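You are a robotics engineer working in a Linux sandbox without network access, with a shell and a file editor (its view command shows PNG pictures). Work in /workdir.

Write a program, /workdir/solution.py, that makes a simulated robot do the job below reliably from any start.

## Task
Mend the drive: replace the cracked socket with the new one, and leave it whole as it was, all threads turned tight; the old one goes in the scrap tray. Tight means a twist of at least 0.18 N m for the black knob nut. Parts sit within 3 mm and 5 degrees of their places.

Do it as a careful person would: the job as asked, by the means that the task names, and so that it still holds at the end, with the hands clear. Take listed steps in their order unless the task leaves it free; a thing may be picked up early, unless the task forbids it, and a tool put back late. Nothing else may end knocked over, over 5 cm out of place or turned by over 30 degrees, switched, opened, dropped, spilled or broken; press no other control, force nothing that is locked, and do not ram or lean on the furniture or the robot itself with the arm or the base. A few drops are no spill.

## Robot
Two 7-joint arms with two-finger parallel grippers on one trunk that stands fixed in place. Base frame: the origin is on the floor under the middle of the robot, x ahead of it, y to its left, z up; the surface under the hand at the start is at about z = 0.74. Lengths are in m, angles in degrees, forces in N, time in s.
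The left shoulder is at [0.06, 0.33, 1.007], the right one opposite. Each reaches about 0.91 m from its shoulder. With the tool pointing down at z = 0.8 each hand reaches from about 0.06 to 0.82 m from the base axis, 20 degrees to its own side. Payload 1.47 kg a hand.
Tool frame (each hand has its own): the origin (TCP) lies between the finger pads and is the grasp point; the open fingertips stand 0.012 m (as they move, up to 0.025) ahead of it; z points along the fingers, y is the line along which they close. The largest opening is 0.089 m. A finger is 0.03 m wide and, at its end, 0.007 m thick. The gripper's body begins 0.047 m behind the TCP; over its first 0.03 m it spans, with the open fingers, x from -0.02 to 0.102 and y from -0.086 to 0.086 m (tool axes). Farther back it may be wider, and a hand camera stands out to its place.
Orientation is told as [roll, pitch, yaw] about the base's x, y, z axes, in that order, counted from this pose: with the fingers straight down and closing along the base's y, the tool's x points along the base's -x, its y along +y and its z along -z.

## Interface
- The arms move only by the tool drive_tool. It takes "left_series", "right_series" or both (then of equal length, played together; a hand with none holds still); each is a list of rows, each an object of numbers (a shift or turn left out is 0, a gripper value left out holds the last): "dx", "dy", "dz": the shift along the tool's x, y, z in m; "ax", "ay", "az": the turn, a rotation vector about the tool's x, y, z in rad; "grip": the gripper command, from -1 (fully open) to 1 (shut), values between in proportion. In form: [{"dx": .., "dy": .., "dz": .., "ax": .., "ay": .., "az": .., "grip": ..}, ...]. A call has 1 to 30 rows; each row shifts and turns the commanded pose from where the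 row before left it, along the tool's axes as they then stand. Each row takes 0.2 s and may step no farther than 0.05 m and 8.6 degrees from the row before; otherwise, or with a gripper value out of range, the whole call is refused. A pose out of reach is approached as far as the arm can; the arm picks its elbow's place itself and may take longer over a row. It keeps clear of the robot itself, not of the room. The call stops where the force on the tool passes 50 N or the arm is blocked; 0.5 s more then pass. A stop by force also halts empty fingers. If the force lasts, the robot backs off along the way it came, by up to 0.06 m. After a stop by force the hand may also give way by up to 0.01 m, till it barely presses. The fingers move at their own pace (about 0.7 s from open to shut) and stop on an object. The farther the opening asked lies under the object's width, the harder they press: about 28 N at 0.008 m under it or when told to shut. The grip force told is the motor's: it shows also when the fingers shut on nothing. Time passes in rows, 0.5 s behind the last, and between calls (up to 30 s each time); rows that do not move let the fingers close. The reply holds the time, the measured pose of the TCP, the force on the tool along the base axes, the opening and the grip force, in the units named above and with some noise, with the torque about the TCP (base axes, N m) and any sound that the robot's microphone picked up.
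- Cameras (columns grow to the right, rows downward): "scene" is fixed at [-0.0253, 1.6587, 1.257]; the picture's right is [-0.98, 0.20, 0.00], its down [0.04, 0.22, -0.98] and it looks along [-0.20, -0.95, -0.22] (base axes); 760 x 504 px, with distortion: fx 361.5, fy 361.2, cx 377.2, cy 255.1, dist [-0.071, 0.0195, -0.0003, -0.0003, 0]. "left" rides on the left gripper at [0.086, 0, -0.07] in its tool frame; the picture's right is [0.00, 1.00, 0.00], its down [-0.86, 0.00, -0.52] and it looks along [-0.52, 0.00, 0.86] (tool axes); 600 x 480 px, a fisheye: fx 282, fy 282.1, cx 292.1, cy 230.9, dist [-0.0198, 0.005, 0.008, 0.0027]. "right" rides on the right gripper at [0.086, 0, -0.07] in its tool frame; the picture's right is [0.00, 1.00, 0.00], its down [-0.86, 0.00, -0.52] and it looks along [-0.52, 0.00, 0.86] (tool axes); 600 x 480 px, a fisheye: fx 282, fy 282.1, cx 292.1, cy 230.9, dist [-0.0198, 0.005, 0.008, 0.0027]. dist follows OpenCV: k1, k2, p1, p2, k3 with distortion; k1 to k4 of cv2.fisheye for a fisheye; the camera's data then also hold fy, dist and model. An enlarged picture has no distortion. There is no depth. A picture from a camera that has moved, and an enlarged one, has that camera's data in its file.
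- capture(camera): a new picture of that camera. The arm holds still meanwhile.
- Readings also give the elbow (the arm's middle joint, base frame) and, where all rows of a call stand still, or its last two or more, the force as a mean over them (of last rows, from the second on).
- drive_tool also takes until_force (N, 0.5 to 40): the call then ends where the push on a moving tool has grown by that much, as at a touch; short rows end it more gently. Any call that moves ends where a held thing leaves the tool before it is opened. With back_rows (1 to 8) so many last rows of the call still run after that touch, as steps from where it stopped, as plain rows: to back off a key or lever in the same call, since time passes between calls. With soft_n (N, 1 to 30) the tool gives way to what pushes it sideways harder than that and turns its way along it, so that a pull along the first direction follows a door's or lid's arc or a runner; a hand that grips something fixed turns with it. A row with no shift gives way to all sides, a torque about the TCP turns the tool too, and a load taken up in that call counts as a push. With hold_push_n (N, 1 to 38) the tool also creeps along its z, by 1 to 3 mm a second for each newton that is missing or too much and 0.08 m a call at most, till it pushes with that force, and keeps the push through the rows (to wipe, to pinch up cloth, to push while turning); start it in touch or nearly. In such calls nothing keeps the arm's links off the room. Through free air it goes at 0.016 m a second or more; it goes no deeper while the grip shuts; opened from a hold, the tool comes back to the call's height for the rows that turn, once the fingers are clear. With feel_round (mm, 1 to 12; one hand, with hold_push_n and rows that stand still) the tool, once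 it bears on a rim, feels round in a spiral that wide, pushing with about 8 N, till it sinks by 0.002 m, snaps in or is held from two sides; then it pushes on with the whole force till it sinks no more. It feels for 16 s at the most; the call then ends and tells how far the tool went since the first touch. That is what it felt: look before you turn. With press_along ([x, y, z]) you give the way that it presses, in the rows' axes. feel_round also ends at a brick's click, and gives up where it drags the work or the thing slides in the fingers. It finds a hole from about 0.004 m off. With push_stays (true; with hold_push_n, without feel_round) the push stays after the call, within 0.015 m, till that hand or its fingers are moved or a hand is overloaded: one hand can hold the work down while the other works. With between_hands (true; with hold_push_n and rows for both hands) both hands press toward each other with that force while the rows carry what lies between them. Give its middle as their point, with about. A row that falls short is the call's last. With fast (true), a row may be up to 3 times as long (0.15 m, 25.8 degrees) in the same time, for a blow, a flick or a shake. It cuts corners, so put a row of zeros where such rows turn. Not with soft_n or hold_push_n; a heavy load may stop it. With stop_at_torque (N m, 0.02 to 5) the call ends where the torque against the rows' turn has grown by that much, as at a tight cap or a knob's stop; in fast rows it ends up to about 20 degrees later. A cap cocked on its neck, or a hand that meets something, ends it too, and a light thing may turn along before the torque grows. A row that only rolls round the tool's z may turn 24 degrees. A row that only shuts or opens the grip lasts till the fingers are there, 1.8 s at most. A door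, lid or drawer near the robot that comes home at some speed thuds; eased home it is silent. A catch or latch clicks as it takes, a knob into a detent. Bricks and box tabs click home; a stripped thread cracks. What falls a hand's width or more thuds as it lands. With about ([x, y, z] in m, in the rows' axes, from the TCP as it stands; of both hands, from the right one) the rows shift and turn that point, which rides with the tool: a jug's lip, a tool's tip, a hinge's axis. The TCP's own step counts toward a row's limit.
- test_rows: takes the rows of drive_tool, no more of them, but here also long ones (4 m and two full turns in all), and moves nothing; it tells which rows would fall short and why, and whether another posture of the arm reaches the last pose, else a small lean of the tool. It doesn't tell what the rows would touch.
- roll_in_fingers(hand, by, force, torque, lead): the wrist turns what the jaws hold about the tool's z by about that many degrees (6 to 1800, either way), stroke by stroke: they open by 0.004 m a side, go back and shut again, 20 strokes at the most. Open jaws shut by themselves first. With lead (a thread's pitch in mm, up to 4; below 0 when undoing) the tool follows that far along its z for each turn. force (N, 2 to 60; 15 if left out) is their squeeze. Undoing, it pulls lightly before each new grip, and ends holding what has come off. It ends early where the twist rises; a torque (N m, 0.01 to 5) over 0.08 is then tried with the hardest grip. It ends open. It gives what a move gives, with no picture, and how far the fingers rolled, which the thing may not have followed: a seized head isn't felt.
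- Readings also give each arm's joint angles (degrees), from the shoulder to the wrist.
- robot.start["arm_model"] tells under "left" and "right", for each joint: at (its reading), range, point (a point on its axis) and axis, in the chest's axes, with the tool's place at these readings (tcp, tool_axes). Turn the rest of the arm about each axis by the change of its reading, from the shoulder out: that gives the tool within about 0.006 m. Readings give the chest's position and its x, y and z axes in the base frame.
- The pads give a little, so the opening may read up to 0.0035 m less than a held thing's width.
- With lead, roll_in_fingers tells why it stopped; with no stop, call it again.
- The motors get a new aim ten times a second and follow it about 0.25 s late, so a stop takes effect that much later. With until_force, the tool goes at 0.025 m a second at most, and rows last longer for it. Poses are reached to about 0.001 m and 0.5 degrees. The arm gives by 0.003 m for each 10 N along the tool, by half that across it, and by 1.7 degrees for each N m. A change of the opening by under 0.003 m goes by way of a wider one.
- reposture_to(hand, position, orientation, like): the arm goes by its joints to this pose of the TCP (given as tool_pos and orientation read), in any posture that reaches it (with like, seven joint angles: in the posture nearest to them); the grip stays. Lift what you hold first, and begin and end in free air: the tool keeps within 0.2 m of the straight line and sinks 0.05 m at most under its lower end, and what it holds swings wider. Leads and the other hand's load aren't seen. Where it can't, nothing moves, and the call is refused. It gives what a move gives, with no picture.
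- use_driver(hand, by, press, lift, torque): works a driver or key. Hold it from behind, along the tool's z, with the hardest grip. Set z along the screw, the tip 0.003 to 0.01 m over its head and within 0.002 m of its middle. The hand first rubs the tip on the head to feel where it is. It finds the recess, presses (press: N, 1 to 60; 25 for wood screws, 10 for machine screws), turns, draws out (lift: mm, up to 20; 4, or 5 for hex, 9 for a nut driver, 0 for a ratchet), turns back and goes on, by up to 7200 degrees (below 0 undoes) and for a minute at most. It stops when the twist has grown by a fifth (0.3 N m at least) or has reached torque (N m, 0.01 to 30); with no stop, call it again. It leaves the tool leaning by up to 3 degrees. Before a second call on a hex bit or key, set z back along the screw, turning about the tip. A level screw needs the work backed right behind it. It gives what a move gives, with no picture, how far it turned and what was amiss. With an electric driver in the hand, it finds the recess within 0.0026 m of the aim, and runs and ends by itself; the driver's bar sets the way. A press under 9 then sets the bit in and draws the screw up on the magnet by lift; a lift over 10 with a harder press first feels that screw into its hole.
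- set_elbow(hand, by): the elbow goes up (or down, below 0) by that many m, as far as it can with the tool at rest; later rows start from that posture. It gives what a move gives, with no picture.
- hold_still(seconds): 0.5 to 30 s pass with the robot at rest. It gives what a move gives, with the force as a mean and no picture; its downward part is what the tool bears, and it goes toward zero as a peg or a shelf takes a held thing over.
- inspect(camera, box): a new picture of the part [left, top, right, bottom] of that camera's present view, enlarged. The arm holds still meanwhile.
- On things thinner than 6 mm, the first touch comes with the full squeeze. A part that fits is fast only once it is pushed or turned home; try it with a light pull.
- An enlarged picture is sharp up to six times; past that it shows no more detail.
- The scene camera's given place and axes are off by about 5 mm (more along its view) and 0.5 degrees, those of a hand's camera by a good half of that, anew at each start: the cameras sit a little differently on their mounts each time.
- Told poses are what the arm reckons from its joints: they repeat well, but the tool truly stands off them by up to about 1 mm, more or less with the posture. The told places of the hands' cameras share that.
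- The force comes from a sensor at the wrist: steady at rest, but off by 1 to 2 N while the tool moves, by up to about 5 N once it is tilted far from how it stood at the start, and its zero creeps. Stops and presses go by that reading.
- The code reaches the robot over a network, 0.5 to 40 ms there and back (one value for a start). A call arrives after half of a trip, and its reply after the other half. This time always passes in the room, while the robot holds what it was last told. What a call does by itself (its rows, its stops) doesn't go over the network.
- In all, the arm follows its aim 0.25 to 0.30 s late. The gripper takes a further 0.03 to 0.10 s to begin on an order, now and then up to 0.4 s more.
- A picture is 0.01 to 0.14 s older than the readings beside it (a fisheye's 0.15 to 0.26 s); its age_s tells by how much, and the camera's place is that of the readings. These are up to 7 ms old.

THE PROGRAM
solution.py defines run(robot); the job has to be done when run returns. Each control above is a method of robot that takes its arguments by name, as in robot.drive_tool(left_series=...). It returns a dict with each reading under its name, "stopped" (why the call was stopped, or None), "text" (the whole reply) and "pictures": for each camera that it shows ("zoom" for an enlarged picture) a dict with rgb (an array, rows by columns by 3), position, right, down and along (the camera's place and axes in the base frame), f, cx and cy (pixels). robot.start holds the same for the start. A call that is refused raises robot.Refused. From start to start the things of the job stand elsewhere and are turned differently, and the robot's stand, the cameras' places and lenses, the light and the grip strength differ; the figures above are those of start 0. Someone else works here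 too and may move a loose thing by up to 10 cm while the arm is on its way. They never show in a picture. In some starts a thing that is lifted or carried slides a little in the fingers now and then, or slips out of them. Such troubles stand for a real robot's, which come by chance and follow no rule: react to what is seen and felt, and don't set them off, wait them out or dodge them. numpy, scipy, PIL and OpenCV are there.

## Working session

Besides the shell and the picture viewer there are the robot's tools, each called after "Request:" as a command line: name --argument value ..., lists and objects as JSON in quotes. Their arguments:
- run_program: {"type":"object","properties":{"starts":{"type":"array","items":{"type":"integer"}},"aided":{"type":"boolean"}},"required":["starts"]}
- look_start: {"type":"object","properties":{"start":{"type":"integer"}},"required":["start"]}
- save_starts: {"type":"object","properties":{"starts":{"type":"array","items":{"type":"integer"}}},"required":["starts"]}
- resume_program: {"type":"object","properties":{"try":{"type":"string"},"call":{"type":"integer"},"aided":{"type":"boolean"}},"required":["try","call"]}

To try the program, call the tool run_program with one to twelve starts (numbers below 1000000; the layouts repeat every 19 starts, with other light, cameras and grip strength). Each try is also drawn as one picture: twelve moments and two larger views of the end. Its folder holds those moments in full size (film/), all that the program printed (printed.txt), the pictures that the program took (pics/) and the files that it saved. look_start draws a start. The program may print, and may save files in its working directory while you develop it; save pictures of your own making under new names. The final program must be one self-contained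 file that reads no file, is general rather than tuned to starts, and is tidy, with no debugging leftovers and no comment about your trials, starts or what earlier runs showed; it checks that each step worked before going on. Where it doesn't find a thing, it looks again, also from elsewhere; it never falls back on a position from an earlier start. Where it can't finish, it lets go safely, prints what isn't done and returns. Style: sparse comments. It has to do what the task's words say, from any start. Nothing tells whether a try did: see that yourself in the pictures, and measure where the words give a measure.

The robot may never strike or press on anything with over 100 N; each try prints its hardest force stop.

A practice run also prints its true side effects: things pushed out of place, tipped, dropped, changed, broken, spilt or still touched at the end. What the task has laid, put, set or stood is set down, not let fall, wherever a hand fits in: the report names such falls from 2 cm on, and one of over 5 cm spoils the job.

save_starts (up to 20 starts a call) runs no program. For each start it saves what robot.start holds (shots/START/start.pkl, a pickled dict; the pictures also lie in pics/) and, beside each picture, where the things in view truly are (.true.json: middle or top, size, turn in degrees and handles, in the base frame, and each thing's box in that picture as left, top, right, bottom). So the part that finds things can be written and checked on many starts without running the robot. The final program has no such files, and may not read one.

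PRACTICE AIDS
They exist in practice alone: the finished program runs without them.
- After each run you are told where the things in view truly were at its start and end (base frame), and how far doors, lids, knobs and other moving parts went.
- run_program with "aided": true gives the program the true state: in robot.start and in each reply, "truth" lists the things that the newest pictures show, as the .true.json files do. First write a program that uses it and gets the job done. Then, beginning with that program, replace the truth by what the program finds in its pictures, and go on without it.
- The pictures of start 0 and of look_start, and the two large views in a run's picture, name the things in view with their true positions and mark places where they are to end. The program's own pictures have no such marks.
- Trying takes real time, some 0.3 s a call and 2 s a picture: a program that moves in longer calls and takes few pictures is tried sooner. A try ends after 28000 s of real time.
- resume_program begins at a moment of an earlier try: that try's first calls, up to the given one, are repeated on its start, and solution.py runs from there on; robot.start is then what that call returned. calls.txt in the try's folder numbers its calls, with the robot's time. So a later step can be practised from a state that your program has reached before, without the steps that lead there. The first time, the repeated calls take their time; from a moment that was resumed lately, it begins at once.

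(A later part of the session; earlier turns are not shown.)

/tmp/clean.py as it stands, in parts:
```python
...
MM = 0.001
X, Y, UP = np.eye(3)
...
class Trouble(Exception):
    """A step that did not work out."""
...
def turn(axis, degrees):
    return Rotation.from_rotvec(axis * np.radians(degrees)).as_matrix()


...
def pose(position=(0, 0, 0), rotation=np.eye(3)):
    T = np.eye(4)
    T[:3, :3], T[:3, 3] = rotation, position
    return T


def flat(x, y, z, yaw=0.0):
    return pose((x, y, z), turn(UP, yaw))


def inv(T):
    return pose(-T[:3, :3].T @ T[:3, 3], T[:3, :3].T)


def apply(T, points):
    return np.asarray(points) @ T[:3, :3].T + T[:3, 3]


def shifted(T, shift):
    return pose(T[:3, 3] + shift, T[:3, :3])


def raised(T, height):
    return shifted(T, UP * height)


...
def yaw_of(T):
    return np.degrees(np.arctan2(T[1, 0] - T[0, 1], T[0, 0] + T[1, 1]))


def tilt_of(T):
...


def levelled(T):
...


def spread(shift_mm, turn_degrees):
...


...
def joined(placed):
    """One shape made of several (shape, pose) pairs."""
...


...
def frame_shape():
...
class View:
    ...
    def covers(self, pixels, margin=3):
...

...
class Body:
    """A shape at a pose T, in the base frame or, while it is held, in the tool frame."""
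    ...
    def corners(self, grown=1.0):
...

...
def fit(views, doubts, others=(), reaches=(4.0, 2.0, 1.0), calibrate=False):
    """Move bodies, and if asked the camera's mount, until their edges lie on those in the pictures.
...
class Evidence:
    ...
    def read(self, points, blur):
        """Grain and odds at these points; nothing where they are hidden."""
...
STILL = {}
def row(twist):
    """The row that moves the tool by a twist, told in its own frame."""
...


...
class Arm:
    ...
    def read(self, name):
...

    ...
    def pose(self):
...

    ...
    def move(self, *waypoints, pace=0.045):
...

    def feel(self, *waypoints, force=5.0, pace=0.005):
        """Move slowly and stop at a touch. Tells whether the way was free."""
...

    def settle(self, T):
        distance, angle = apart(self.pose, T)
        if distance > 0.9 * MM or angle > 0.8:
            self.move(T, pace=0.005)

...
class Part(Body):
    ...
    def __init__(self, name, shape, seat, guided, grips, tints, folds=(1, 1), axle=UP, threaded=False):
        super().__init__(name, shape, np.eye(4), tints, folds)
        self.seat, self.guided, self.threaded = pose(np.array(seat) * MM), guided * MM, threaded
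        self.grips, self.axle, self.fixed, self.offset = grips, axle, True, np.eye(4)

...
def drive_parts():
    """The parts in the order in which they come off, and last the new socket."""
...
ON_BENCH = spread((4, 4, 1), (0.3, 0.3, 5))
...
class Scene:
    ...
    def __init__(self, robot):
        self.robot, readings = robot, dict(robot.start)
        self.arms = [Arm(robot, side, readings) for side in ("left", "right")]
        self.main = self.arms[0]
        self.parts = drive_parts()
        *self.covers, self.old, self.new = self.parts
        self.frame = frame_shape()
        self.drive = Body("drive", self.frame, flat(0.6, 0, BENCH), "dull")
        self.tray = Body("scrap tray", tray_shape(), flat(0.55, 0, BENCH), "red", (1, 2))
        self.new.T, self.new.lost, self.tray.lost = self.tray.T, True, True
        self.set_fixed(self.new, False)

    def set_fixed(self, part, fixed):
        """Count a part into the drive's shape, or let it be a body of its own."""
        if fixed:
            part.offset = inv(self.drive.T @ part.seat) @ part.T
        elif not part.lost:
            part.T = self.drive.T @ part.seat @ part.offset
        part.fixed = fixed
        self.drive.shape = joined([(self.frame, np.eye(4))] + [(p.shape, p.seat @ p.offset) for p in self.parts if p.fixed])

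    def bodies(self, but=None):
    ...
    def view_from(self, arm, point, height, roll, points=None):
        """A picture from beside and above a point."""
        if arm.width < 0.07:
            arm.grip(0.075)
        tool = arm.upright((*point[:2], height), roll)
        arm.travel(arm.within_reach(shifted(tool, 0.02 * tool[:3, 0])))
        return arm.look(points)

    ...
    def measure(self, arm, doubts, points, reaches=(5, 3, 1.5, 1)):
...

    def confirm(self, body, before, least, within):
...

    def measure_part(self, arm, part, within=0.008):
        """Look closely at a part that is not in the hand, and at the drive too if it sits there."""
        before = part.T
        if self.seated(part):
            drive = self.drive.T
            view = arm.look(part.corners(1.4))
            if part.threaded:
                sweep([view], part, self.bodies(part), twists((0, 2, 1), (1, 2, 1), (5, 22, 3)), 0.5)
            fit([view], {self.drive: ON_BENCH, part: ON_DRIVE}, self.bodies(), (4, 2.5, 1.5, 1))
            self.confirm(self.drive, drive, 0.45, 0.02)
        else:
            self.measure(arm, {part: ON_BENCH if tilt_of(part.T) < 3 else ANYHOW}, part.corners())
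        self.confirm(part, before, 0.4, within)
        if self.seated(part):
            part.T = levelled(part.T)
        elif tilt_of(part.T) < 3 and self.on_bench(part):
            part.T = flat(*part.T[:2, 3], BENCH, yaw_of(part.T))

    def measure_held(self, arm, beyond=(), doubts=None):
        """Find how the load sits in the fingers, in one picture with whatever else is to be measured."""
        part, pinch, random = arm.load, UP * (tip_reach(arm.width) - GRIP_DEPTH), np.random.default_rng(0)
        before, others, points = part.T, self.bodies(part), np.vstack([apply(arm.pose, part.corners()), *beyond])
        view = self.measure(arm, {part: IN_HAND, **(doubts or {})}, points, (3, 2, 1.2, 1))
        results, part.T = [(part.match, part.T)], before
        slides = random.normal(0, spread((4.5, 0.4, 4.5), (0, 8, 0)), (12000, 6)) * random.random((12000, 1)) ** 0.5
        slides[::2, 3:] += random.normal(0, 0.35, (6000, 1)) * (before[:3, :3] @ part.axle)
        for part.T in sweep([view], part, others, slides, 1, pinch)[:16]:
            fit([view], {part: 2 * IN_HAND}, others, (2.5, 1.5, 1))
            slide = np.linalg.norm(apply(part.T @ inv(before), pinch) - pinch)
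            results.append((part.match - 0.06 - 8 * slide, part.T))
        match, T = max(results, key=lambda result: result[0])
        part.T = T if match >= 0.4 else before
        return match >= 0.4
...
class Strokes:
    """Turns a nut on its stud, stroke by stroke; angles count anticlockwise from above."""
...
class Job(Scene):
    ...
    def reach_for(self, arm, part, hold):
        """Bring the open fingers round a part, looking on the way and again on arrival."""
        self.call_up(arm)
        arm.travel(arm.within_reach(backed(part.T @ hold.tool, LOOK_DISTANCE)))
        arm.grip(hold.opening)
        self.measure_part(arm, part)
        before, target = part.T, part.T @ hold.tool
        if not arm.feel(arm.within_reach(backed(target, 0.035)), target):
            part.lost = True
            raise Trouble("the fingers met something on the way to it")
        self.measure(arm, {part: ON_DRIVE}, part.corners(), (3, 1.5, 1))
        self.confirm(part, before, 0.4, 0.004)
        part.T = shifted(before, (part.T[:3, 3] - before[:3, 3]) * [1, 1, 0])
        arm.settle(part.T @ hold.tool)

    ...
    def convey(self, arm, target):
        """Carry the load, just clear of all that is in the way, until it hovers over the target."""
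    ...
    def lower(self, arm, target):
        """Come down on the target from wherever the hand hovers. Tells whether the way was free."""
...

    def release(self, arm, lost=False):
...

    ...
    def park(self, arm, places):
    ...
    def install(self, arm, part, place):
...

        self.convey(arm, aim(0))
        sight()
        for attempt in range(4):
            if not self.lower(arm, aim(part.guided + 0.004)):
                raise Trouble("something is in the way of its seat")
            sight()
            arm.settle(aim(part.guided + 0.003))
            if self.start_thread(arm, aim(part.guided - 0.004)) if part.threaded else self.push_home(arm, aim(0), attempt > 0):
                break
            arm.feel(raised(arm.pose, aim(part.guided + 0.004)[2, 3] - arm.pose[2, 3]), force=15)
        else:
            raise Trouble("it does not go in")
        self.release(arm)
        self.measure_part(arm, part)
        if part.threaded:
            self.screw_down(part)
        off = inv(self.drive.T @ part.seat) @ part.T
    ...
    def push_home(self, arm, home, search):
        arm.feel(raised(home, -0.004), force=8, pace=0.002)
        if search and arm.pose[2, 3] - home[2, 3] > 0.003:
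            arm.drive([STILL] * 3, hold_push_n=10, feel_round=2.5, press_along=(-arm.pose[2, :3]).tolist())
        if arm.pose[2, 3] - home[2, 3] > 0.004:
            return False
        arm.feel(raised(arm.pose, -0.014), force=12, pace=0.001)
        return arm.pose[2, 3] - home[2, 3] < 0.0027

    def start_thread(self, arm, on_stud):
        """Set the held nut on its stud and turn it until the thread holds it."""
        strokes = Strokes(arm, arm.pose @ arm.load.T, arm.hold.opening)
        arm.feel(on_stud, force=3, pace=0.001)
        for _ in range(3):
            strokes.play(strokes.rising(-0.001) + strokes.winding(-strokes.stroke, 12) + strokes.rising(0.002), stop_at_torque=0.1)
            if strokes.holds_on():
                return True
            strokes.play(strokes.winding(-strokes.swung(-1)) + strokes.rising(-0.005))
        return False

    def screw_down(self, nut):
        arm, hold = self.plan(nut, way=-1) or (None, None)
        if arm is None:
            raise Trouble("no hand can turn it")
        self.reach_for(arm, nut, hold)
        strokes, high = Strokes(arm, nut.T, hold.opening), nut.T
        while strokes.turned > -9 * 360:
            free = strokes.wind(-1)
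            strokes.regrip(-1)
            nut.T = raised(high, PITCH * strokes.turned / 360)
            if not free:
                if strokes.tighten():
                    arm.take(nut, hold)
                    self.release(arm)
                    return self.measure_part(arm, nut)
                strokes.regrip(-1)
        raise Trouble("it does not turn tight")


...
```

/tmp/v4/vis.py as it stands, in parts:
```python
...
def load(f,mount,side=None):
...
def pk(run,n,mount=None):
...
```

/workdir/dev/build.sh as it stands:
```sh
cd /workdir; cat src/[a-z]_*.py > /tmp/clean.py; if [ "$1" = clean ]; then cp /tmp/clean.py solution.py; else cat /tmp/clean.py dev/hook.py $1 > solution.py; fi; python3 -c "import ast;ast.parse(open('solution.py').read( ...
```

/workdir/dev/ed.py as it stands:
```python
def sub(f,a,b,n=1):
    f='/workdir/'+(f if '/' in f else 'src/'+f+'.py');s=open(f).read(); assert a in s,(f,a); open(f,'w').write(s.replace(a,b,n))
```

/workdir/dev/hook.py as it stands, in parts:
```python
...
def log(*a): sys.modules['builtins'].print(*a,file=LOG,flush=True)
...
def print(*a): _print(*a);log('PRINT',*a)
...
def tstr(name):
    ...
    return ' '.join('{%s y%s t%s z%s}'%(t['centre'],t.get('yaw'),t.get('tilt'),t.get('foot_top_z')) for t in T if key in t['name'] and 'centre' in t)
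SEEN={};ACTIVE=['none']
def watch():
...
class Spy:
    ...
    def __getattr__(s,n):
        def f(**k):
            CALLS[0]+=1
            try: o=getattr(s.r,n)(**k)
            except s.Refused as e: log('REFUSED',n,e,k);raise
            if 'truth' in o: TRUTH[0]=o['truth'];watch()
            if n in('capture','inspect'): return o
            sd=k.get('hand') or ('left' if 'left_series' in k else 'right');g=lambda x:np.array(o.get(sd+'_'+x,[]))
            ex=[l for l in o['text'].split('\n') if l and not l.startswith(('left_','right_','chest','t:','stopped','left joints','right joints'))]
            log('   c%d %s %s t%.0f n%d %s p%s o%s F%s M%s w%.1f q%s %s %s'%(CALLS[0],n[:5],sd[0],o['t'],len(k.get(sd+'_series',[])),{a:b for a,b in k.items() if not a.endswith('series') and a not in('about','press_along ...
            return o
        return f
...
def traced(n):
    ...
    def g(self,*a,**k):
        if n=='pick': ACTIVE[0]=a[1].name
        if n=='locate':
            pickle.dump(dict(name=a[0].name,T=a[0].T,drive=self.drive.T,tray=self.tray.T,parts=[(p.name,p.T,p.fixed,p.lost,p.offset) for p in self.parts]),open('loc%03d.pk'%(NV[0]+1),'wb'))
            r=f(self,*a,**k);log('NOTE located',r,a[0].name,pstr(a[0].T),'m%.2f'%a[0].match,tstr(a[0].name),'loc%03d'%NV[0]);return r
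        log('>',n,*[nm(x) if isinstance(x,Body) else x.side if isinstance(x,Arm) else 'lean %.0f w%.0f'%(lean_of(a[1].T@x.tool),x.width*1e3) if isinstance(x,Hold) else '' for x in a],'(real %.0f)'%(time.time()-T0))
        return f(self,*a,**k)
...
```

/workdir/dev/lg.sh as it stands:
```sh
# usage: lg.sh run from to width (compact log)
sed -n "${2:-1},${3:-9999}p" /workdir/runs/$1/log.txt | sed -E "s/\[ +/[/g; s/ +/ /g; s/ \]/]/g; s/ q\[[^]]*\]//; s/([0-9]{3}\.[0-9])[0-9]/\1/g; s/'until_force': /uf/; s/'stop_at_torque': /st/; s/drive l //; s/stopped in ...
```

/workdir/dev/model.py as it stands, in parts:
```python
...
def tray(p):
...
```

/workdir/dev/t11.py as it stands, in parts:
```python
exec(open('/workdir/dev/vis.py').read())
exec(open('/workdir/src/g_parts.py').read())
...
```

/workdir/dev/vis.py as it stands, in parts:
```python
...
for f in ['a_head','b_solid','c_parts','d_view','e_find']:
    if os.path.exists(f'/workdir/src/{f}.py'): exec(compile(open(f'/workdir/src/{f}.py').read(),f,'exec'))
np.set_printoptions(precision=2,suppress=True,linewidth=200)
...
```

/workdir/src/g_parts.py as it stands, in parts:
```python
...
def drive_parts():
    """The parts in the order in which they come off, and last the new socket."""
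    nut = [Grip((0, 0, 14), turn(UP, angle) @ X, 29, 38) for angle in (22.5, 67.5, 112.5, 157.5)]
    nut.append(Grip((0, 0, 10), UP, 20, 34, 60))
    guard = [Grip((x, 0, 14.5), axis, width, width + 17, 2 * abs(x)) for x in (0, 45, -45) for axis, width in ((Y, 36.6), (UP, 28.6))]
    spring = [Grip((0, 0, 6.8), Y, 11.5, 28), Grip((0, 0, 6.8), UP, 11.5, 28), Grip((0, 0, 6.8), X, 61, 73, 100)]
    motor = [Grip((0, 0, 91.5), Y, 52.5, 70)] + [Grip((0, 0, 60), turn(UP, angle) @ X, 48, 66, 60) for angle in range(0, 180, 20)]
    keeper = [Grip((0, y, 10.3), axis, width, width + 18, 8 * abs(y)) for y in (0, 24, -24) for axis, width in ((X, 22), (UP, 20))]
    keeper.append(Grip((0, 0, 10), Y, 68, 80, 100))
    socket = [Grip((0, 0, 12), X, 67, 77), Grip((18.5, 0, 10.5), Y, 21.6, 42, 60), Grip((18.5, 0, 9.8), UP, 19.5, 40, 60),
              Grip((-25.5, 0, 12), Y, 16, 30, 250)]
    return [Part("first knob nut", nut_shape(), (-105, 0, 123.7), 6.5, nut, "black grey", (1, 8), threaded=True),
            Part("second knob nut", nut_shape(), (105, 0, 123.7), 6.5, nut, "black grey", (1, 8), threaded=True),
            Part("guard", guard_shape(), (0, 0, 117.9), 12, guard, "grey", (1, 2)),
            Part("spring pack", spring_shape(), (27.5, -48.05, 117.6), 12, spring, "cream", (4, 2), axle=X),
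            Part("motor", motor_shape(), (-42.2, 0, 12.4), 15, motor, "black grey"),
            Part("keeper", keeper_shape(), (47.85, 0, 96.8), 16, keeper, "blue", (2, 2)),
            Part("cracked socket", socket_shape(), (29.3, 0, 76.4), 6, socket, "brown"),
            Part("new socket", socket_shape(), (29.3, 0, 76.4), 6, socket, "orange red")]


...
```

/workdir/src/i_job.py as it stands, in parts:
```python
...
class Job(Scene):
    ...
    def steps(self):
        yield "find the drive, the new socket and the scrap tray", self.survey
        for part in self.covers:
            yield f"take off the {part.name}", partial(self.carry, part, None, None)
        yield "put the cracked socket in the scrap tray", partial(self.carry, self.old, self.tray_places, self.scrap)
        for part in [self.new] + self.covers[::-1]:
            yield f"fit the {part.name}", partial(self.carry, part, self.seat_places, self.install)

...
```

```bash
cd /workdir; cat > dev/st.py <<'E'
# st.py runprefix... : attempts per install
import glob,re,sys
for pre in sys.argv[1:]:
  for f in sorted(glob.glob(f'/workdir/runs/{pre}*/log.txt')):
    out=[];
    for l in open(f):
        if l.startswith('> install'): out.append([''.join(w[:3] for w in l.split('(real')[0].split()[3:5]),0])
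        if l.startswith(('> push_home','> start_thread')): out[-1][1]+=1
    print(f.split('/')[3],' '.join(f'{n}:{k}' for n,k in out if k)[:200])
E
python3 dev/st.py 018 022 024; cat > dev/t21.py <<'E'
# refit each freshly fitted part from its nominal seat
__name__='x';import re;exec(open('/workdir/dev/vis.py').read())
for f in ['f_arm','g_parts']: exec(open(f'/workdir/src/{f}.py').read())
SH,TI=float(sys.argv[1]),float(sys.argv[2])
ORDER=['new socket','keeper','motor','spring pack','guard']
for f in sorted(sum([glob.glob(f'/workdir/runs/{p}*/log.txt') for p in sys.argv[3:]],[])):
    run=f.split('/')[3];L=open(f).read().split('\n');armed=False;out=[]
    for i,l in enumerate(L):
        if l.startswith('> '): armed=l.startswith('> push_home')
        m=re.match(r'  fit \[(\d+)\] drive m[\d.]+ \[([^\]]*)\] y(\S+) .*?\| (.*?) m([\d.]+) ',l)
        if armed and m and m.group(4) in ORDER:
            v=pk(run,int(m.group(1)));P={p.name:p for p in drive_parts()};k=ORDER.index(m.group(4));part=P[ORDER[k]]
            D=Body('drive',joined([(frame_shape(),np.eye(4))]+[(P[n].shape,P[n].seat) for n in ORDER[:k]]),flat(*np.array(m.group(2).split(),float)*MM,float(m.group(3))),'dull')
            part.T=D.T@part.seat
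            fit([v],{D:spread((4,4,1),(.3,.3,5)),part:spread(SH,TI)},[],(4,2.5,1.5,1));off=inv(D.T@part.seat)@part.T
            tt=re.findall(r' t(\d+)',L[i+1])[-1]
            out.append('%s m%.2f/%.2f xy%.1f z%.1f t%.1f(%s) y%.1f'%(part.name[:3],D.match,part.match,np.hypot(*off[:2,3])*1e3,off[2,3]*1e3,tilt_of(off),tt,yaw_of(off)))
    print(run[:3]+run[9:],' | '.join(out))
E
python3 dev/t21.py 2 5 018 022 024
```

```text
018_start100 newsoc:1 kee:1 mot:1 sprpac:1 gua:1 seckno:1 firkno:1
018_start101 newsoc:2 kee:2 mot:1 sprpac:1 gua:1 seckno:1 firkno:1
018_start102 newsoc:1 kee:1 mot:1 sprpac:1 gua:1 gua:1 seckno:1 firkno:1
018_start103 newsoc:1 kee:1 mot:1 sprpac:1 gua:1 seckno:1 firkno:1
018_start104 newsoc:2 kee:2 mot:1 sprpac:1 gua:2 seckno:1 firkno:1
018_start106 newsoc:2 kee:1 mot:1 sprpac:1 gua:1 seckno:1 firkno:1
022_start120 newsoc:2 kee:1 kee:1 mot:1 mot:1 sprpac:1 gua:1 seckno:1 firkno:1
022_start121 newsoc:2 kee:2 mot:1 sprpac:1 gua:1
022_start122 newsoc:2 kee:1 mot:1
022_start123 
022_start124 newsoc:2 kee:1 mot:1 sprpac:1 gua:1
022_start126 newsoc:1 kee:1 mot:1 sprpac:1 gua:1 seckno:1 firkno:1
024_start121 newsoc:1 kee:2 mot:1 sprpac:1 gua:1 seckno:1 firkno:1
024_start122 newsoc:2 kee:1 mot:1 sprpac:2 gua:2 seckno:1
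024_start123 newsoc:1 kee:1 mot:1 sprpac:2 gua:1 seckno:1 seckno:4 seckno:2 seckno:4 seckno:4 seckno:4 seckno:4 seckno:1 seckno:4 seckno:4
024_start124 newsoc:2 kee:1 mot:1 sprpac:1 gua:1 seckno:1 firkno:1
024_start125 newsoc:1 kee:1 mot:1 sprpac:1 gua:1 seckno:1 firkno:1
024_start127 newsoc:2 kee:2 mot:1 sprpac:1 gua:1 seckno:1 firkno:1
018100 
018101 
018102 
018103 
018104 
018106 
022120 new m0.87/0.84 xy0.2 z0.0 t0.4(0) y-0.1 | kee m0.85/0.93 xy0.2 z0.0 t0.7(180) y0.0 | mot m0.77/0.72 xy0.9 z0.0 t0.1(0) y-0.3 | spr m0.75/0.88 xy0.4 z0.3 t0.4(0) y-0.7 | gua m0.71/0.82 xy0.1 z0.5 t0.2(0) y-0.2
022121 new m0.80/0.85 xy0.3 z-0.1 t0.2(0) y0.1 | kee m0.82/0.98 xy0.3 z0.3 t0.6(0) y-0.3 | mot m0.83/0.73 xy0.7 z0.5 t0.2(0) y0.2 | spr m0.83/0.84 xy0.5 z0.1 t0.3(0) y0.5 | gua m0.81/0.89 xy1.1 z0.6 t0.6(0) y0.0
022122 new m0.84/0.84 xy0.2 z-0.2 t0.6(0) y-0.2 | kee m0.81/0.96 xy0.6 z0.1 t0.2(0) y0.2 | mot m0.67/0.74 xy0.2 z-0.3 t0.5(0) y-0.3
022123 
022124 new m0.81/0.84 xy0.4 z-0.1 t0.4(0) y0.2 | kee m0.88/0.95 xy0.7 z0.5 t0.6(0) y-0.1 | mot m0.62/0.72 xy0.5 z-0.2 t0.4(0) y0.1 | spr m0.75/0.89 xy0.4 z-0.4 t0.2(0) y0.5 | gua m0.67/0.81 xy0.4 z0.9 t0.3(0) y-0.1
022126 new m0.84/0.83 xy0.3 z-0.3 t0.7(0) y-0.3 | kee m0.80/0.95 xy0.5 z0.4 t0.8(0) y-0.1 | mot m0.81/0.77 xy0.8 z0.5 t0.1(0) y-0.2 | spr m0.82/0.84 xy0.3 z0.0 t0.6(90) y0.1 | gua m0.76/0.80 xy0.9 z1.2 t0.9(0) y0.4
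024121 new m0.83/0.83 xy0.4 z-0.1 t0.1(0) y0.3 | kee m0.82/0.97 xy0.3 z0.4 t0.7(180) y-0.1 | mot m0.84/0.75 xy0.8 z0.4 t0.1(0) y-0.4 | spr m0.83/0.81 xy0.6 z-0.7 t0.7(90) y0.1 | gua m0.80/0.89 xy1.0 z0.7 t0.5(0) y0.0
024122 new m0.86/0.83 xy0.2 z-0.3 t0.5(0) y-0.4 | kee m0.82/0.93 xy0.5 z0.3 t0.6(0) y0.2 | mot m0.68/0.73 xy0.2 z-0.3 t0.4(0) y0.0 | spr m0.77/0.84 xy0.3 z0.0 t1.0(90) y0.0 | gua m0.71/0.82 xy0.7 z0.8 t0.4(0) y-0.1
024123 new m0.86/0.86 xy0.3 z-0.1 t0.4(0) y0.8 | kee m0.84/0.96 xy0.6 z0.3 t0.7(180) y-0.0 | mot m0.75/0.73 xy1.0 z0.5 t0.2(0) y0.0 | spr m0.77/0.79 xy0.5 z-0.3 t0.5(0) y0.3 | gua m0.67/0.62 xy0.8 z1.4 t3.8(6) y-0.1
024124 new m0.87/0.82 xy0.2 z-0.4 t0.4(0) y0.4 | kee m0.86/0.95 xy0.4 z0.2 t0.6(0) y0.2 | mot m0.68/0.70 xy0.7 z-0.3 t0.3(0) y-0.3 | spr m0.81/0.89 xy0.1 z-0.5 t0.5(0) y0.2 | gua m0.69/0.78 xy0.8 z0.8 t0.1(0) y-0.1
024125 new m0.89/0.83 xy0.5 z0.0 t0.3(0) y0.1 | kee m0.87/0.96 xy0.5 z0.7 t0.2(0) y0.2 | mot m0.71/0.75 xy0.3 z-0.1 t0.2(0) y-0.0 | spr m0.84/0.88 xy0.3 z-0.7 t0.4(0) y1.0 | gua m0.72/0.85 xy0.4 z1.0 t0.4(0) y-0.1
024127 new m0.91/0.83 xy0.4 z0.3 t0.2(0) y0.6 | kee m0.85/0.95 xy1.2 z0.5 t0.7(0) y0.2 | mot m0.79/0.79 xy0.7 z0.4 t0.2(0) y-1.8 | spr m0.66/0.87 xy0.7 z0.4 t0.5(0) y0.0 | gua m0.73/0.88 xy0.4 z0.4 t0.1(0) y-0.0
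```

```bash
cd /workdir; mkdir -p old/src_v5; cp src/* old/src_v5/; python3 - <<'E'
exec(open('/workdir/dev/ed.py').read())
sub('g_parts','''self.grips, self.axle, self.fixed, self.offset = grips, axle, True, np.eye(4)''','''self.grips, self.axle, self.fixed = grips, axle, True''')
sub('h_scene','''        if fixed:
            part.offset = inv(self.drive.T @ part.seat) @ part.T
        elif not part.lost:
            part.T = self.drive.T @ part.seat @ part.offset
        part.fixed = fixed
        self.drive.shape = joined([(self.frame, np.eye(4))] + [(p.shape, p.seat @ p.offset) for p in self.parts if p.fixed])
''','''        part.fixed, part.T = fixed, self.drive.T @ part.seat
        self.drive.shape = joined([(self.frame, np.eye(4))] + [(p.shape, p.seat) for p in self.parts if p.fixed])
''')
sub('h_scene','''        self.new.T, self.new.lost, self.tray.lost = self.tray.T, True, True
        self.set_fixed(self.new, False)
''','''        self.set_fixed(self.new, False)
        self.new.T, self.new.lost, self.tray.lost = self.tray.T, True, True
''')
sub('h_scene','''    def measure_held(self''','''    def sits_right(self, arm, part):
        """Look whether a part that has just been fitted is in its place."""
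        drive = self.drive.T
        seat = inv(drive) @ part.T if part.threaded else part.seat
        part.T = before = drive @ pose(part.seat[:3, 3], turn(UP, yaw_of(seat)))
        self.measure(arm, {self.drive: ON_BENCH, part: spread(2, 5)}, part.corners(1.4), (4, 2.5, 1.5, 1))
        self.confirm(self.drive, drive, 0.45, 0.02)
        self.confirm(part, before, 0.4, 0.008)
        off = inv(self.drive.T @ part.seat) @ part.T
        if part.threaded:
            return abs(off[2, 3]) < 0.0025
        return np.abs(off[:3, 3]).max() < 0.0022 and tilt_of(off) < 2.8 and abs(yaw_of(off)) < 3

    def measure_held(self''')
sub('i_job','''        self.measure_part(arm, part)
        if part.threaded:
            self.screw_down(part)
        off = inv(self.drive.T @ part.seat) @ part.T
        if np.hypot(*off[:2, 3]) > 0.0025 or abs(off[2, 3]) > 0.0025 or (abs(yaw_of(off)) > 3 and not part.threaded):
            raise Trouble("it does not sit right")
''','''        if part.threaded:
            self.measure_part(arm, part)
            arm = self.screw_down(part)
        if not self.sits_right(arm, part):
            raise Trouble("it does not sit right")
''')
sub('i_job','''                    return self.measure_part(arm, nut)''','''                    return arm''')
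sub('i_job','''    def screw_down(self, nut):
''','''    def screw_down(self, nut):
        """Turn a nut that is on its thread until it is tight. Gives the arm that did it."""
''')
sub('i_job','''            if self.start_thread(arm, aim(part.guided - 0.004)) if part.threaded else self.push_home(arm, aim(0), attempt > 0):
''','''            enter = self.start_thread if part.threaded else self.push_home
            if enter(arm, aim(0), attempt > 0):
''')
sub('i_job','''            arm.drive([STILL] * 3, hold_push_n=10, feel_round=2.5, press_along=(-arm.pose[2, :3]).tolist())
''','''            arm.feel_round()
''')
sub('i_job','''    def start_thread(self, arm, on_stud):
        """Set the held nut on its stud and turn it until the thread holds it."""
        strokes = Strokes(arm, arm.pose @ arm.load.T, arm.hold.opening)
        arm.feel(on_stud, force=3, pace=0.001)
''','''    def start_thread(self, arm, home, search):
        """Set the held nut on its stud and turn it until the thread holds it."""
        strokes = Strokes(arm, arm.pose @ arm.load.T, arm.hold.opening)
        arm.feel(raised(home, arm.load.guided - 0.004), force=3, pace=0.001)
        if search:
            arm.feel_round()
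''')
sub('f_arm','''    def settle(self, T):''','''    def feel_round(self):
        """Press the load down and circle until it drops into its place."""
        self.drive([STILL] * 3, hold_push_n=10, feel_round=2.5, press_along=(-self.pose[2, :3]).tolist())

    def settle(self, T):''')
sub('dev/hook.py','''p.lost,p.offset)''','''p.lost,np.eye(4))''')
sub('dev/hook.py','''if n in('capture','inspect'): return o''','''if n in('capture','inspect'):
                if 'heard' in o['text']: log('   picture reply',[l for l in o['text'].split('\\n') if 'heard' in l])
                return o
            if 'heard' in o['text'] and not KEYS: KEYS.append(1);log('KEYS',list(o),o.get('heard'))''')
sub('dev/hook.py','''SEEN={};''','''KEYS=[];SEEN={};''')
E
cat > dev/x_snap.py <<'E'
def steps(self):
    yield 'survey',self.survey
    if self.drive.T[1,3]<0.13:
        nut=self.covers[0]
        yield 'off',partial(self.carry,nut,None,None)
        for k,off in enumerate([(.003,0),(0,.003),(-.002,-.002),(0,0)]):
            yield 'try',partial(self.carry,nut,self.seat_places,partial(nut_try,self,off))
        return
    sp=self.covers[3]
    yield 'off',partial(self.carry,sp,None,None)
    for g in 'IZXXXZXX':
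        def relabel():
            R={'I':np.eye(3),'Z':turn(UP,180),'X':turn(X,90)}[g];m=sp.shape.middle;sp.T=sp.T@pose(m-R@m,R);log('NOTE relabel',g)
        yield 'relabel',relabel
        yield 'on',partial(self.carry,sp,self.seat_places,self.install)
        yield 'off',partial(self.carry,sp,None,None)
Job.steps=steps
def nut_try(self,off,arm,part,place):
    seat=inv(levelled(self.drive.T))@place
    aim=lambda h: raised(levelled(self.drive.T)@seat,h)@inv(part.T)
    self.convey(arm,aim(0));self.lower(arm,aim(part.guided+.004))
    self.measure_held(arm,[apply(self.drive.T@seat@inv(part.T),part.corners(1.3))],{self.drive:ON_BENCH})
    log('NOTE aim',aim(0)[:3,3]*1e3,off)
    arm.move(shifted(aim(part.guided+.003),(*off,0)),pace=.005)
    r=self.start_thread(arm,shifted(aim(0),(*off,0)),True);log('NOTE started',r)
    if r: self.release(arm);self.measure_part(arm,part)
    else: arm.feel(raised(arm.pose,.02),force=15);self.park(arm,None)
PROF=[0]
_ph=Job.push_home
def ph(self,arm,home,search):
    PROF[0]+=1
    if PROF[0]<=3:
        arm.move(raised(home,.007),pace=.002);s=arm.pose
        for k in range(1,30):
            arm.drive([row(np.r_[-arm.pose[2,:3]*.0005,0,0,0])]+[STILL]*2)
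            if abs(arm.read('wrist_force')[2])>17: break
        log('NOTE true',tstr('spring'))
        return True
    r=_ph(self,arm,home,search)
    arm.feel(raised(arm.pose,-.02),force=22,pace=.001)
    return arm.pose[2,3]-home[2,3]<.0027
Job.push_home=ph
E
bash dev/build.sh dev/x_snap.py
```

```text
1955 solution.py
```

Request:
run_program --starts '[9,0]' --aided true

```text
start 9: the program ran to its end; ended at 368 s after 189 calls; force stops 0; side effects: none; picture: runs/025_start9/film.png
truly, at the start (base frame, m): drive frame middle [0.599, 0.245, 0.805], turned -112.0 degrees; new socket middle [0.522, -0.177, 0.752], turned 171.0 degrees; keeper block middle [0.586, 0.198, 0.846], turned -112.0 degrees; drive motor middle [0.602, 0.274, 0.816], turned -112.0 degrees; pulley guard middle [0.605, 0.242, 0.872], turned -112.0 degrees; tension spring pack middle [0.55, 0.235, 0.864], turned -112.0 degrees; black knob nut middle [0.645, 0.339, 0.873], turned -112.0 degrees; black knob nut middle [0.565, 0.145, 0.873], turned -112.0 degrees; cracked socket middle [0.594, 0.215, 0.828], turned -112.0 degrees; scrap tray top [0.515, 0.001, 0.744], turned 180.0 degrees; scrap tray middle [0.515, 0.001, 0.752], turned 177.0 degrees
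truly, at the end (base frame, m): drive frame middle [0.597, 0.247, 0.805], turned -111.0 degrees; new socket middle [0.522, -0.177, 0.752], turned 171.0 degrees; keeper block middle [0.586, 0.2, 0.846], turned -111.0 degrees; drive motor middle [0.599, 0.276, 0.816], turned -111.0 degrees; pulley guard middle [0.603, 0.244, 0.872], turned -111.0 degrees; tension spring pack middle [0.548, 0.236, 0.864], turned -111.0 degrees; black knob nut middle [0.64, 0.342, 0.879], turned -36.0 degrees; black knob nut middle [0.565, 0.146, 0.873], turned -111.0 degrees; cracked socket middle [0.592, 0.217, 0.828], turned -111.0 degrees; scrap tray top [0.515, 0.001, 0.744], turned 180.0 degrees; brass thumb nut middle [0.525, -0.625, 0.748], turned -90.0 degrees
The drive is mended.

start 0: the program ran to its end; ended at 369 s after 185 calls; force stops 0; side effects: none; picture: runs/025_start0/film.png
truly, at the start (base frame, m): drive frame middle [0.564, 0.118, 0.805], turned -100.0 degrees; new socket middle [0.359, 0.041, 0.752], turned -84.0 degrees; keeper block middle [0.562, 0.069, 0.846], turned -100.0 degrees; drive motor middle [0.56, 0.147, 0.816], turned -100.0 degrees; pulley guard middle [0.57, 0.117, 0.872], turned -100.0 degrees; tension spring pack middle [0.518, 0.098, 0.864], turned -100.0 degrees; black knob nut middle [0.587, 0.22, 0.873], turned -100.0 degrees; black knob nut middle [0.553, 0.013, 0.873], turned -100.0 degrees; cracked socket middle [0.565, 0.088, 0.828], turned -100.0 degrees; scrap tray top [0.458, -0.145, 0.744], turned -58.0 degrees; scrap tray middle [0.458, -0.145, 0.752], turned -60.0 degrees
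truly, at the end (base frame, m): drive frame middle [0.562, 0.119, 0.805], turned -98.0 degrees; new socket middle [0.359, 0.041, 0.752], turned -84.0 degrees; keeper block middle [0.561, 0.071, 0.846], turned -98.0 degrees; drive motor middle [0.558, 0.149, 0.816], turned -98.0 degrees; pulley guard middle [0.568, 0.118, 0.872], turned -98.0 degrees; tension spring pack middle [0.517, 0.098, 0.864], turned -98.0 degrees; black knob nut middle [0.584, 0.222, 0.879], turned -3.0 degrees; black knob nut middle [0.553, 0.014, 0.873], turned -98.0 degrees; cracked socket middle [0.564, 0.089, 0.828], turned -98.0 degrees; scrap tray top [0.458, -0.145, 0.744], turned -58.0 degrees
The drive is mended.
```

```bash
cd /workdir; for s in 9 0; do grep -A14 "NOTE aim" runs/025_start$s/log.txt | grep -v "true\|fit\|^>\|held" | sed -E "s/\[ +/[/g; s/ +/ /g; s/ \]/]/g; s/ q\[[^]]*\]//; s/'until_force': /uf/; s/drive [lr] //; s/stopped in row ([0-9]+) \([a-z]+ hand\):/row \1/; s/ M\[[^]]*\]//" | cut -c1-270; done; grep -h "KEYS\|picture reply" runs/025*/log.txt | cut -c1-600
```

```text
NOTE aim [643.55 339.38 897.94] (0.003, 0)
 c97 t187 n2 p[646.8 339.8 907.2] o[0.1 0. -90.1] F[0.8 -0.2 0.] w29.9 
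 c98 t188 n8 {uf3} p[646.9 339.4 905.8] o[0.1 0. -90.1] F[0.5 0.1 0.5] w29.9 row 5 TOUCH 
 c99 t206 n3 {'hold_push_n': 10, 'feel_round': 2.5} p[643.8 339.4 903.6] o[0. 0.8 -89.8] F[-0.26 -1.12 7.61] w29.9 the left tool went since the first touch: [-0.0036, -0.0002, -0.0021]
 c100 t211 n17 {'stop_at_torque': 0.1} p[643.9 340.7 902.7] o[0. -0.7 90.2] F[1.8 -1.1 4.8] w29.9 
 c101 t212 n3 p[643.9 340.7 902.7] o[0. -0.6 90.1] F[4.86 -1.09 -1.07] w29.9 
 c102 t213 n1 p[643.9 340.7 902.6] o[0. -0.6 90.1] F[1.5 -0.6 4.9] w29.9 
NOTE started True
 c103 t214 n1 p[643.8 340.7 902.6] o[0. -0.6 90.1] F[0.3 -0.05 0.21] w38.1 
 c104 t216 n7 p[642.7 340.5 969.1] o[0.6 -1. 90.1] F[0.2 0. 0.4] w38.1 
--
NOTE aim [645.07 341.9 898.01] (0, 0.003)
 c126 t250 n2 p[645.2 344.9 907.6] o[-0.3 -5.4 -123.9] F[0.5 -0.3 -0.5] w29.2 
 c127 t252 n9 {uf3} p[645.1 344.7 905.7] o[-0.3 -5.4 -123.9] F[0.5 -0.2 0.6] w29.2 row 6 TOUCH 
 c129 t260 n13 {'stop_at_torque': 0.1} p[645.1 339.5 904.2] o[-0.5 -4.3 146.2] F[-2.2 0.5 -1.2] w28.7 
 c130 t262 n3 p[645.1 339.4 904.2] o[-0.6 -4.4 146.3] F[-0.09 0. -10.55] w28.7 
 c131 t262 n1 p[645.1 339.4 904.2] o[-0.7 -4.4 146.4] F[-3.3 -0.6 -7.8] w28.7 
NOTE started True
 c132 t264 n1 p[645.1 339.4 904.5] o[-0.8 -4.3 146.4] F[-0.01 -0.08 -0.82] w38.4 
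 c133 t266 n7 p[649. 335.5 975.2] o[-0.8 -4.3 146.4] F[0.5 0. -0.1] w38.4 
--
NOTE aim [643.78 342.49 897.86] (-0.002, -0.002)
 c153 t297 n2 p[642. 340.7 907.3] o[-0.1 -5.1 -124.4] F[0.6 -0.2 -0.5] w29.2 
 c154 t298 n8 {uf3} p[642.4 342.8 904.2] o[0.2 -5.3 -124.2] F[0.2 1.9 0.3] w29.2 row 5 TOUCH 
 c156 t308 n13 {'stop_at_torque': 0.1} p[642.4 340.8 903.5] o[-0.2 -4.5 145.6] F[3.1 0.4 -3.1] w29.2 
 c157 t309 n3 p[641.9 341.1 903.6] o[-0.3 -4.6 145.6] F[3.92 0.32 -8.23] w29.2 
 c158 t309 n1 p[641.8 341.2 903.9] o[-0.4 -4.6 145.6] F[2.1 2.2 -6.1] w29.2 
NOTE started True
 c159 t311 n1 p[642. 341.2 904.1] o[-0.4 -4.6 145.6] F[0.18 0.07 -0.71] w38.4 
 c160 t312 n6 p[646.4 336.8 975.2] o[-0.4 -4.6 145.6] F[0.2 -0.1 0.2] w38.4 
--
NOTE aim [642.54 342.88 898.2] (0, 0)
 c179 t343 n2 p[642.6 342.7 907.6] o[-0.4 -4.9 -143.5] F[0.9 -0.2 0.1] w29.2 
 c180 t345 n8 {uf3} p[642.5 343.2 904.9] o[0. -5.1 -143.1] F[0.6 -0.4 0.3] w29.2 row 4 TOUCH 
 c182 t360 n13 {'stop_at_torque': 0.1} p[642.1 340.7 904.1] o[0.3 -4.3 128.4] F[3.6 0.1 -1.8] w28.7 
 c183 t361 n3 p[641.6 341.1 904.1] o[0.3 -4.4 128.4] F[4.36 0.46 -7.11] w28.7 
 c184 t362 n1 p[641.6 341.1 904.1] o[0.2 -4.4 128.4] F[-0.5 -0.5 -3.7] w28.7 
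NOTE started True
 c185 t363 n1 p[641.7 341.1 904.2] o[0.3 -4.3 128.4] F[0.3 0.04 -0.28] w38.4 
 c186 t365 n6 p[644.9 335.6 975.5] o[-0.4 -4.6 128.5] F[0.7 0. -0.3] w38.4 
PRINT The drive is mended.
NOTE aim [586.71 220.27 897.6] (0.003, 0)
 c102 t196 n2 p[589.4 219.8 907.2] o[-0.2 -0.1 -101.1] F[-0.5 0. 0.4] w29.2 
 c103 t198 n9 {uf3} p[589.9 219.9 905.4] o[0.1 -0.1 -101.2] F[-0.6 0.2 0.8] w29.2 row 5 TOUCH 
 c104 t215 n3 {'hold_push_n': 10, 'feel_round': 2.5} p[586.5 219.7 903.6] o[-0.1 1.4 -101.4] F[-2.1 0.91 7.84] w28.9 the left tool went since the first touch: [-0.0035, 0.0001, -0.0018]
 c105 t221 n17 {'stop_at_torque': 0.1} p[586.7 220.5 902.6] o[-0.2 -1.3 78.8] F[2.8 4.2 6.] w28.9 
 c106 t222 n3 p[586.7 220.5 902.6] o[-0.1 -1.2 78.8] F[6.46 3.33 -0.62] w28.9 
 c107 t222 n1 p[586.7 220.5 902.6] o[-0.1 -1.2 78.8] F[3.1 4. 5.9] w28.9 
NOTE started True
 c108 t224 n1 p[586.7 220.5 902.6] o[-0.1 -1.2 78.8] F[-0.44 0.11 0.39] w38.5 
 c109 t226 n6 p[583.9 215.3 968.] o[0.7 -1.2 78.2] F[-0.6 -0.1 0.1] w38.5 
--
NOTE aim [588.18 220.93 896.44] (0, 0.003)
 c131 t259 n2 p[588.8 222.4 905.7] o[-0.1 -4.2 -156.3] F[0.7 -2.1 0.1] w30.0 
 c132 t260 n8 {uf3} p[588.4 222. 904.5] o[-0.2 -4.1 -156.4] F[-0.3 -3.2 0.5] w30.0 row 4 TOUCH 
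 c134 t272 n13 {'stop_at_torque': 0.1} p[586.8 219.3 903.8] o[-1.2 -3.9 113.1] F[4.3 -1.6 -3.6] w30.0 
 c135 t273 n3 p[585.7 219.8 903.6] o[-1.2 -4.1 113.1] F[2.43 -1.16 -8.62] w30.0 
 c136 t274 n1 p[585.8 219.8 903.6] o[-1.2 -4.1 113.2] F[-2.2 -0.2 -3.8] w30.0 
NOTE started True
 c137 t276 n1 p[585.9 219.9 903.8] o[-1.1 -4.1 113.2] F[-0.75 0.04 -0.19] w38.1 
 c138 t278 n7 p[586.4 214.7 975.] o[-1.5 -3.9 113.2] F[-0.5 0. 0.1] w38.1 
--
NOTE aim [587.09 222.76 897.58] (-0.002, -0.002)
 c153 t299 n2 p[585.5 220.4 906.8] o[-0.2 -4.7 -156.1] F[-0.5 0. 0.5] w30.0 
 c154 t300 n8 {uf3} p[584.7 220.9 905.8] o[0.2 -4.6 -155.8] F[-1. -0.1 0.8] w30.0 row 5 TOUCH 
 c156 t313 n13 {'stop_at_torque': 0.1} p[585.8 220.3 903.9] o[1. -5.3 115.1] F[-2.7 2.2 -0.2] w30.0 
 c157 t314 n3 p[585.8 220.3 903.9] o[1.1 -5.2 115.1] F[-0.32 2.31 -9.89] w30.0 
 c158 t315 n1 p[585.8 220.3 903.9] o[1.1 -5.2 115.1] F[-4.4 3.8 -4.3] w30.0 
NOTE started True
 c159 t316 n1 p[585.9 220.1 904.6] o[1. -5.2 115.1] F[-1.15 0.63 -0.75] w38.1 
 c160 t318 n6 p[590.5 214.9 974.7] o[1.4 -4.8 115.1] F[-0.7 0. 0.4] w38.1 
--
NOTE aim [586.71 222.98 897.77] (0, 0)
 c175 t339 n2 p[586.7 223.7 907.6] o[0.3 -5.2 -155.9] F[-0.6 -0.1 0.5] w30.0 
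 c176 t341 n9 {uf3} p[586.6 223.1 904.2] o[0.2 -4.8 -155.9] F[-0.7 -0.1 1.] w30.0 row 6 TOUCH 
 c178 t359 n13 {'stop_at_torque': 0.1} p[585.1 220.2 903.3] o[-0.8 -4.4 114.8] F[1.5 1.6 -0.6] w30.0 
 c179 t360 n3 p[584.4 220.4 903.5] o[-0.9 -4.5 114.8] F[2.8 0.82 -7.8] w30.0 
 c180 t360 n1 p[584.4 220.3 903.5] o[-1. -4.5 114.9] F[-1.1 2.5 -3.1] w30.0 
NOTE started True
 c181 t362 n1 p[584.5 220.3 903.7] o[-1. -4.5 114.8] F[-0.47 0.41 0.23] w38.1 
 c182 t364 n7 p[586.2 213.6 974.3] o[-1.1 -4.4 114.8] F[-0.3 -0.1 0.3] w38.1 
PRINT The drive is mended.
```

```bash
cd /workdir; sed -i 's/if self.drive.T\[1,3\]<0.13:/if 0:/' dev/x_snap.py; bash dev/build.sh dev/x_snap.py
```

```text
1955 solution.py
```

Request:
run_program --starts '[9,127]' --aided true

```text
start 9: the program ran to its end; ended at 1363 s after 758 calls; force stops 0; side effects: none; picture: runs/026_start9/film.png
truly, at the start (base frame, m): drive frame middle [0.599, 0.245, 0.805], turned -112.0 degrees; new socket middle [0.522, -0.177, 0.752], turned 171.0 degrees; keeper block middle [0.586, 0.198, 0.846], turned -112.0 degrees; drive motor middle [0.602, 0.274, 0.816], turned -112.0 degrees; pulley guard middle [0.605, 0.242, 0.872], turned -112.0 degrees; tension spring pack middle [0.55, 0.235, 0.864], turned -112.0 degrees; black knob nut middle [0.645, 0.339, 0.873], turned -112.0 degrees; black knob nut middle [0.565, 0.145, 0.873], turned -112.0 degrees; cracked socket middle [0.594, 0.215, 0.828], turned -112.0 degrees; scrap tray top [0.515, 0.001, 0.744], turned 180.0 degrees; scrap tray middle [0.515, 0.001, 0.752], turned 177.0 degrees
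truly, at the end (base frame, m): drive frame middle [0.598, 0.245, 0.805], turned -112.0 degrees; new socket middle [0.522, -0.177, 0.752], turned 171.0 degrees; keeper block middle [0.586, 0.198, 0.846], turned -112.0 degrees; drive motor middle [0.602, 0.274, 0.816], turned -112.0 degrees; pulley guard middle [0.604, 0.242, 0.872], turned -112.0 degrees; tension spring pack middle [0.477, 0.325, 0.747], turned -172.0 degrees; black knob nut middle [0.644, 0.339, 0.873], turned -112.0 degrees; black knob nut middle [0.565, 0.145, 0.873], turned -112.0 degrees; cracked socket middle [0.593, 0.215, 0.828], turned -112.0 degrees; scrap tray top [0.515, 0.001, 0.744], turned 180.0 degrees; brass thumb nut middle [0.525, -0.625, 0.748], turned -90.0 degrees
spring pack: the spring pack is not where it was
spring pack: the spring pack is not where it was
spring pack: the spring pack is not where it was
spring pack: the spring pack is not where it was
spring pack: the spring pack is not where it was
spring pack: it has slid in the fingers
The drive is mended.

start 127: the program ran to its end; ended at 1186 s after 571 calls; force stops 12, the hardest at 51 N; side effects: none; picture: runs/026_start127/film.png
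truly, at the start (base frame, m): drive frame middle [0.656, 0.112, 0.805], turned -110.0 degrees; new socket middle [0.547, -0.215, 0.752], turned 101.0 degrees; keeper block middle [0.646, 0.065, 0.846], turned -110.0 degrees; drive motor middle [0.658, 0.142, 0.816], turned -110.0 degrees; pulley guard middle [0.662, 0.11, 0.872], turned -110.0 degrees; tension spring pack middle [0.608, 0.1, 0.864], turned -110.0 degrees; black knob nut middle [0.698, 0.208, 0.873], turned -110.0 degrees; black knob nut middle [0.627, 0.011, 0.873], turned -110.0 degrees; cracked socket middle [0.652, 0.082, 0.828], turned -110.0 degrees; scrap tray top [0.753, -0.293, 0.744], turned -88.0 degrees
truly, at the end (base frame, m): drive frame middle [0.656, 0.112, 0.805], turned -110.0 degrees; new socket middle [0.547, -0.215, 0.752], turned 101.0 degrees; keeper block middle [0.646, 0.064, 0.846], turned -110.0 degrees; drive motor middle [0.658, 0.142, 0.816], turned -110.0 degrees; pulley guard middle [0.662, 0.11, 0.872], turned -110.0 degrees; tension spring pack middle [0.616, 0.152, 0.759], turned -98.0 degrees; black knob nut middle [0.698, 0.208, 0.873], turned -110.0 degrees; black knob nut middle [0.627, 0.011, 0.873], turned -110.0 degrees; cracked socket middle [0.652, 0.082, 0.828], turned -110.0 degrees; scrap tray top [0.753, -0.293, 0.744], turned -88.0 degrees
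gers
spring pack: the left hand fell short of its aim
spring pack: the left hand was stopped in row 1 (left hand): the force on the tool passed its limit at 50 N (the readings are from after the stop); the commanded pose is now the measured one
spring pack: the left hand was stopped in row 6 (left hand): the force on the tool passed its limit at 50 N (the readings are from after the stop); the commanded pose is now the measured one
spring pack: the left hand was stopped in row 6 (left hand): the force on the tool passed its limit at 50 N (the readings are from after the stop); the commanded pose is now the measured one
spring pack: the left hand was stopped in row 6 (left hand): the force on the tool passed its limit at 50 N (the readings are from after the stop); the commanded pose is now the measured one
spring pack: the left hand was stopped in row 6 (left hand): the force on the tool passed its limit at 51 N (the readings are from after the stop); the commanded pose is now the measured one
spring pack: the left hand was stopped in row 6 (left hand): the force on the tool passed its limit at 50 N (the readings are from after the stop); the commanded pose is now the measured one
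spring pack: the left hand was stopped in row 6 (left hand): the force on the tool passed its limit at 50 N (the readings are from after the stop); the commanded pose is now the measured one
spring pack: the left hand was stopped in row 6 (left hand): the force on the tool passed its limit at 50 N (the readings are from after the stop); the commanded pose is now the measured one
spring pack: the left hand was stopped in row 6 (left hand): the force on the tool passed its limit at 50 N (the readings are from after the stop); the commanded pose is now the measured one
spring pack: the left hand was stopped in row 6 (left hand): the force on the tool passed its limit at 51 N (the readings are from after the stop); the commanded pose is now the measured one
spring pack: the left hand was stopped in row 6 (left hand): the force on the tool passed its limit at 50 N (the readings are from after the stop); the commanded pose is now the measured one
spring pack: the left hand was stopped in row 6 (left hand): the force on the tool passed its limit at 50 N (the readings are from after the stop); the commanded pose is now the measured one
Stopped: the spring pack could not be moved. Not done: on; off; relabel; on; off; relabel; on; off; relabel; on; off; relabel; on; off; relabel; on; off.
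```

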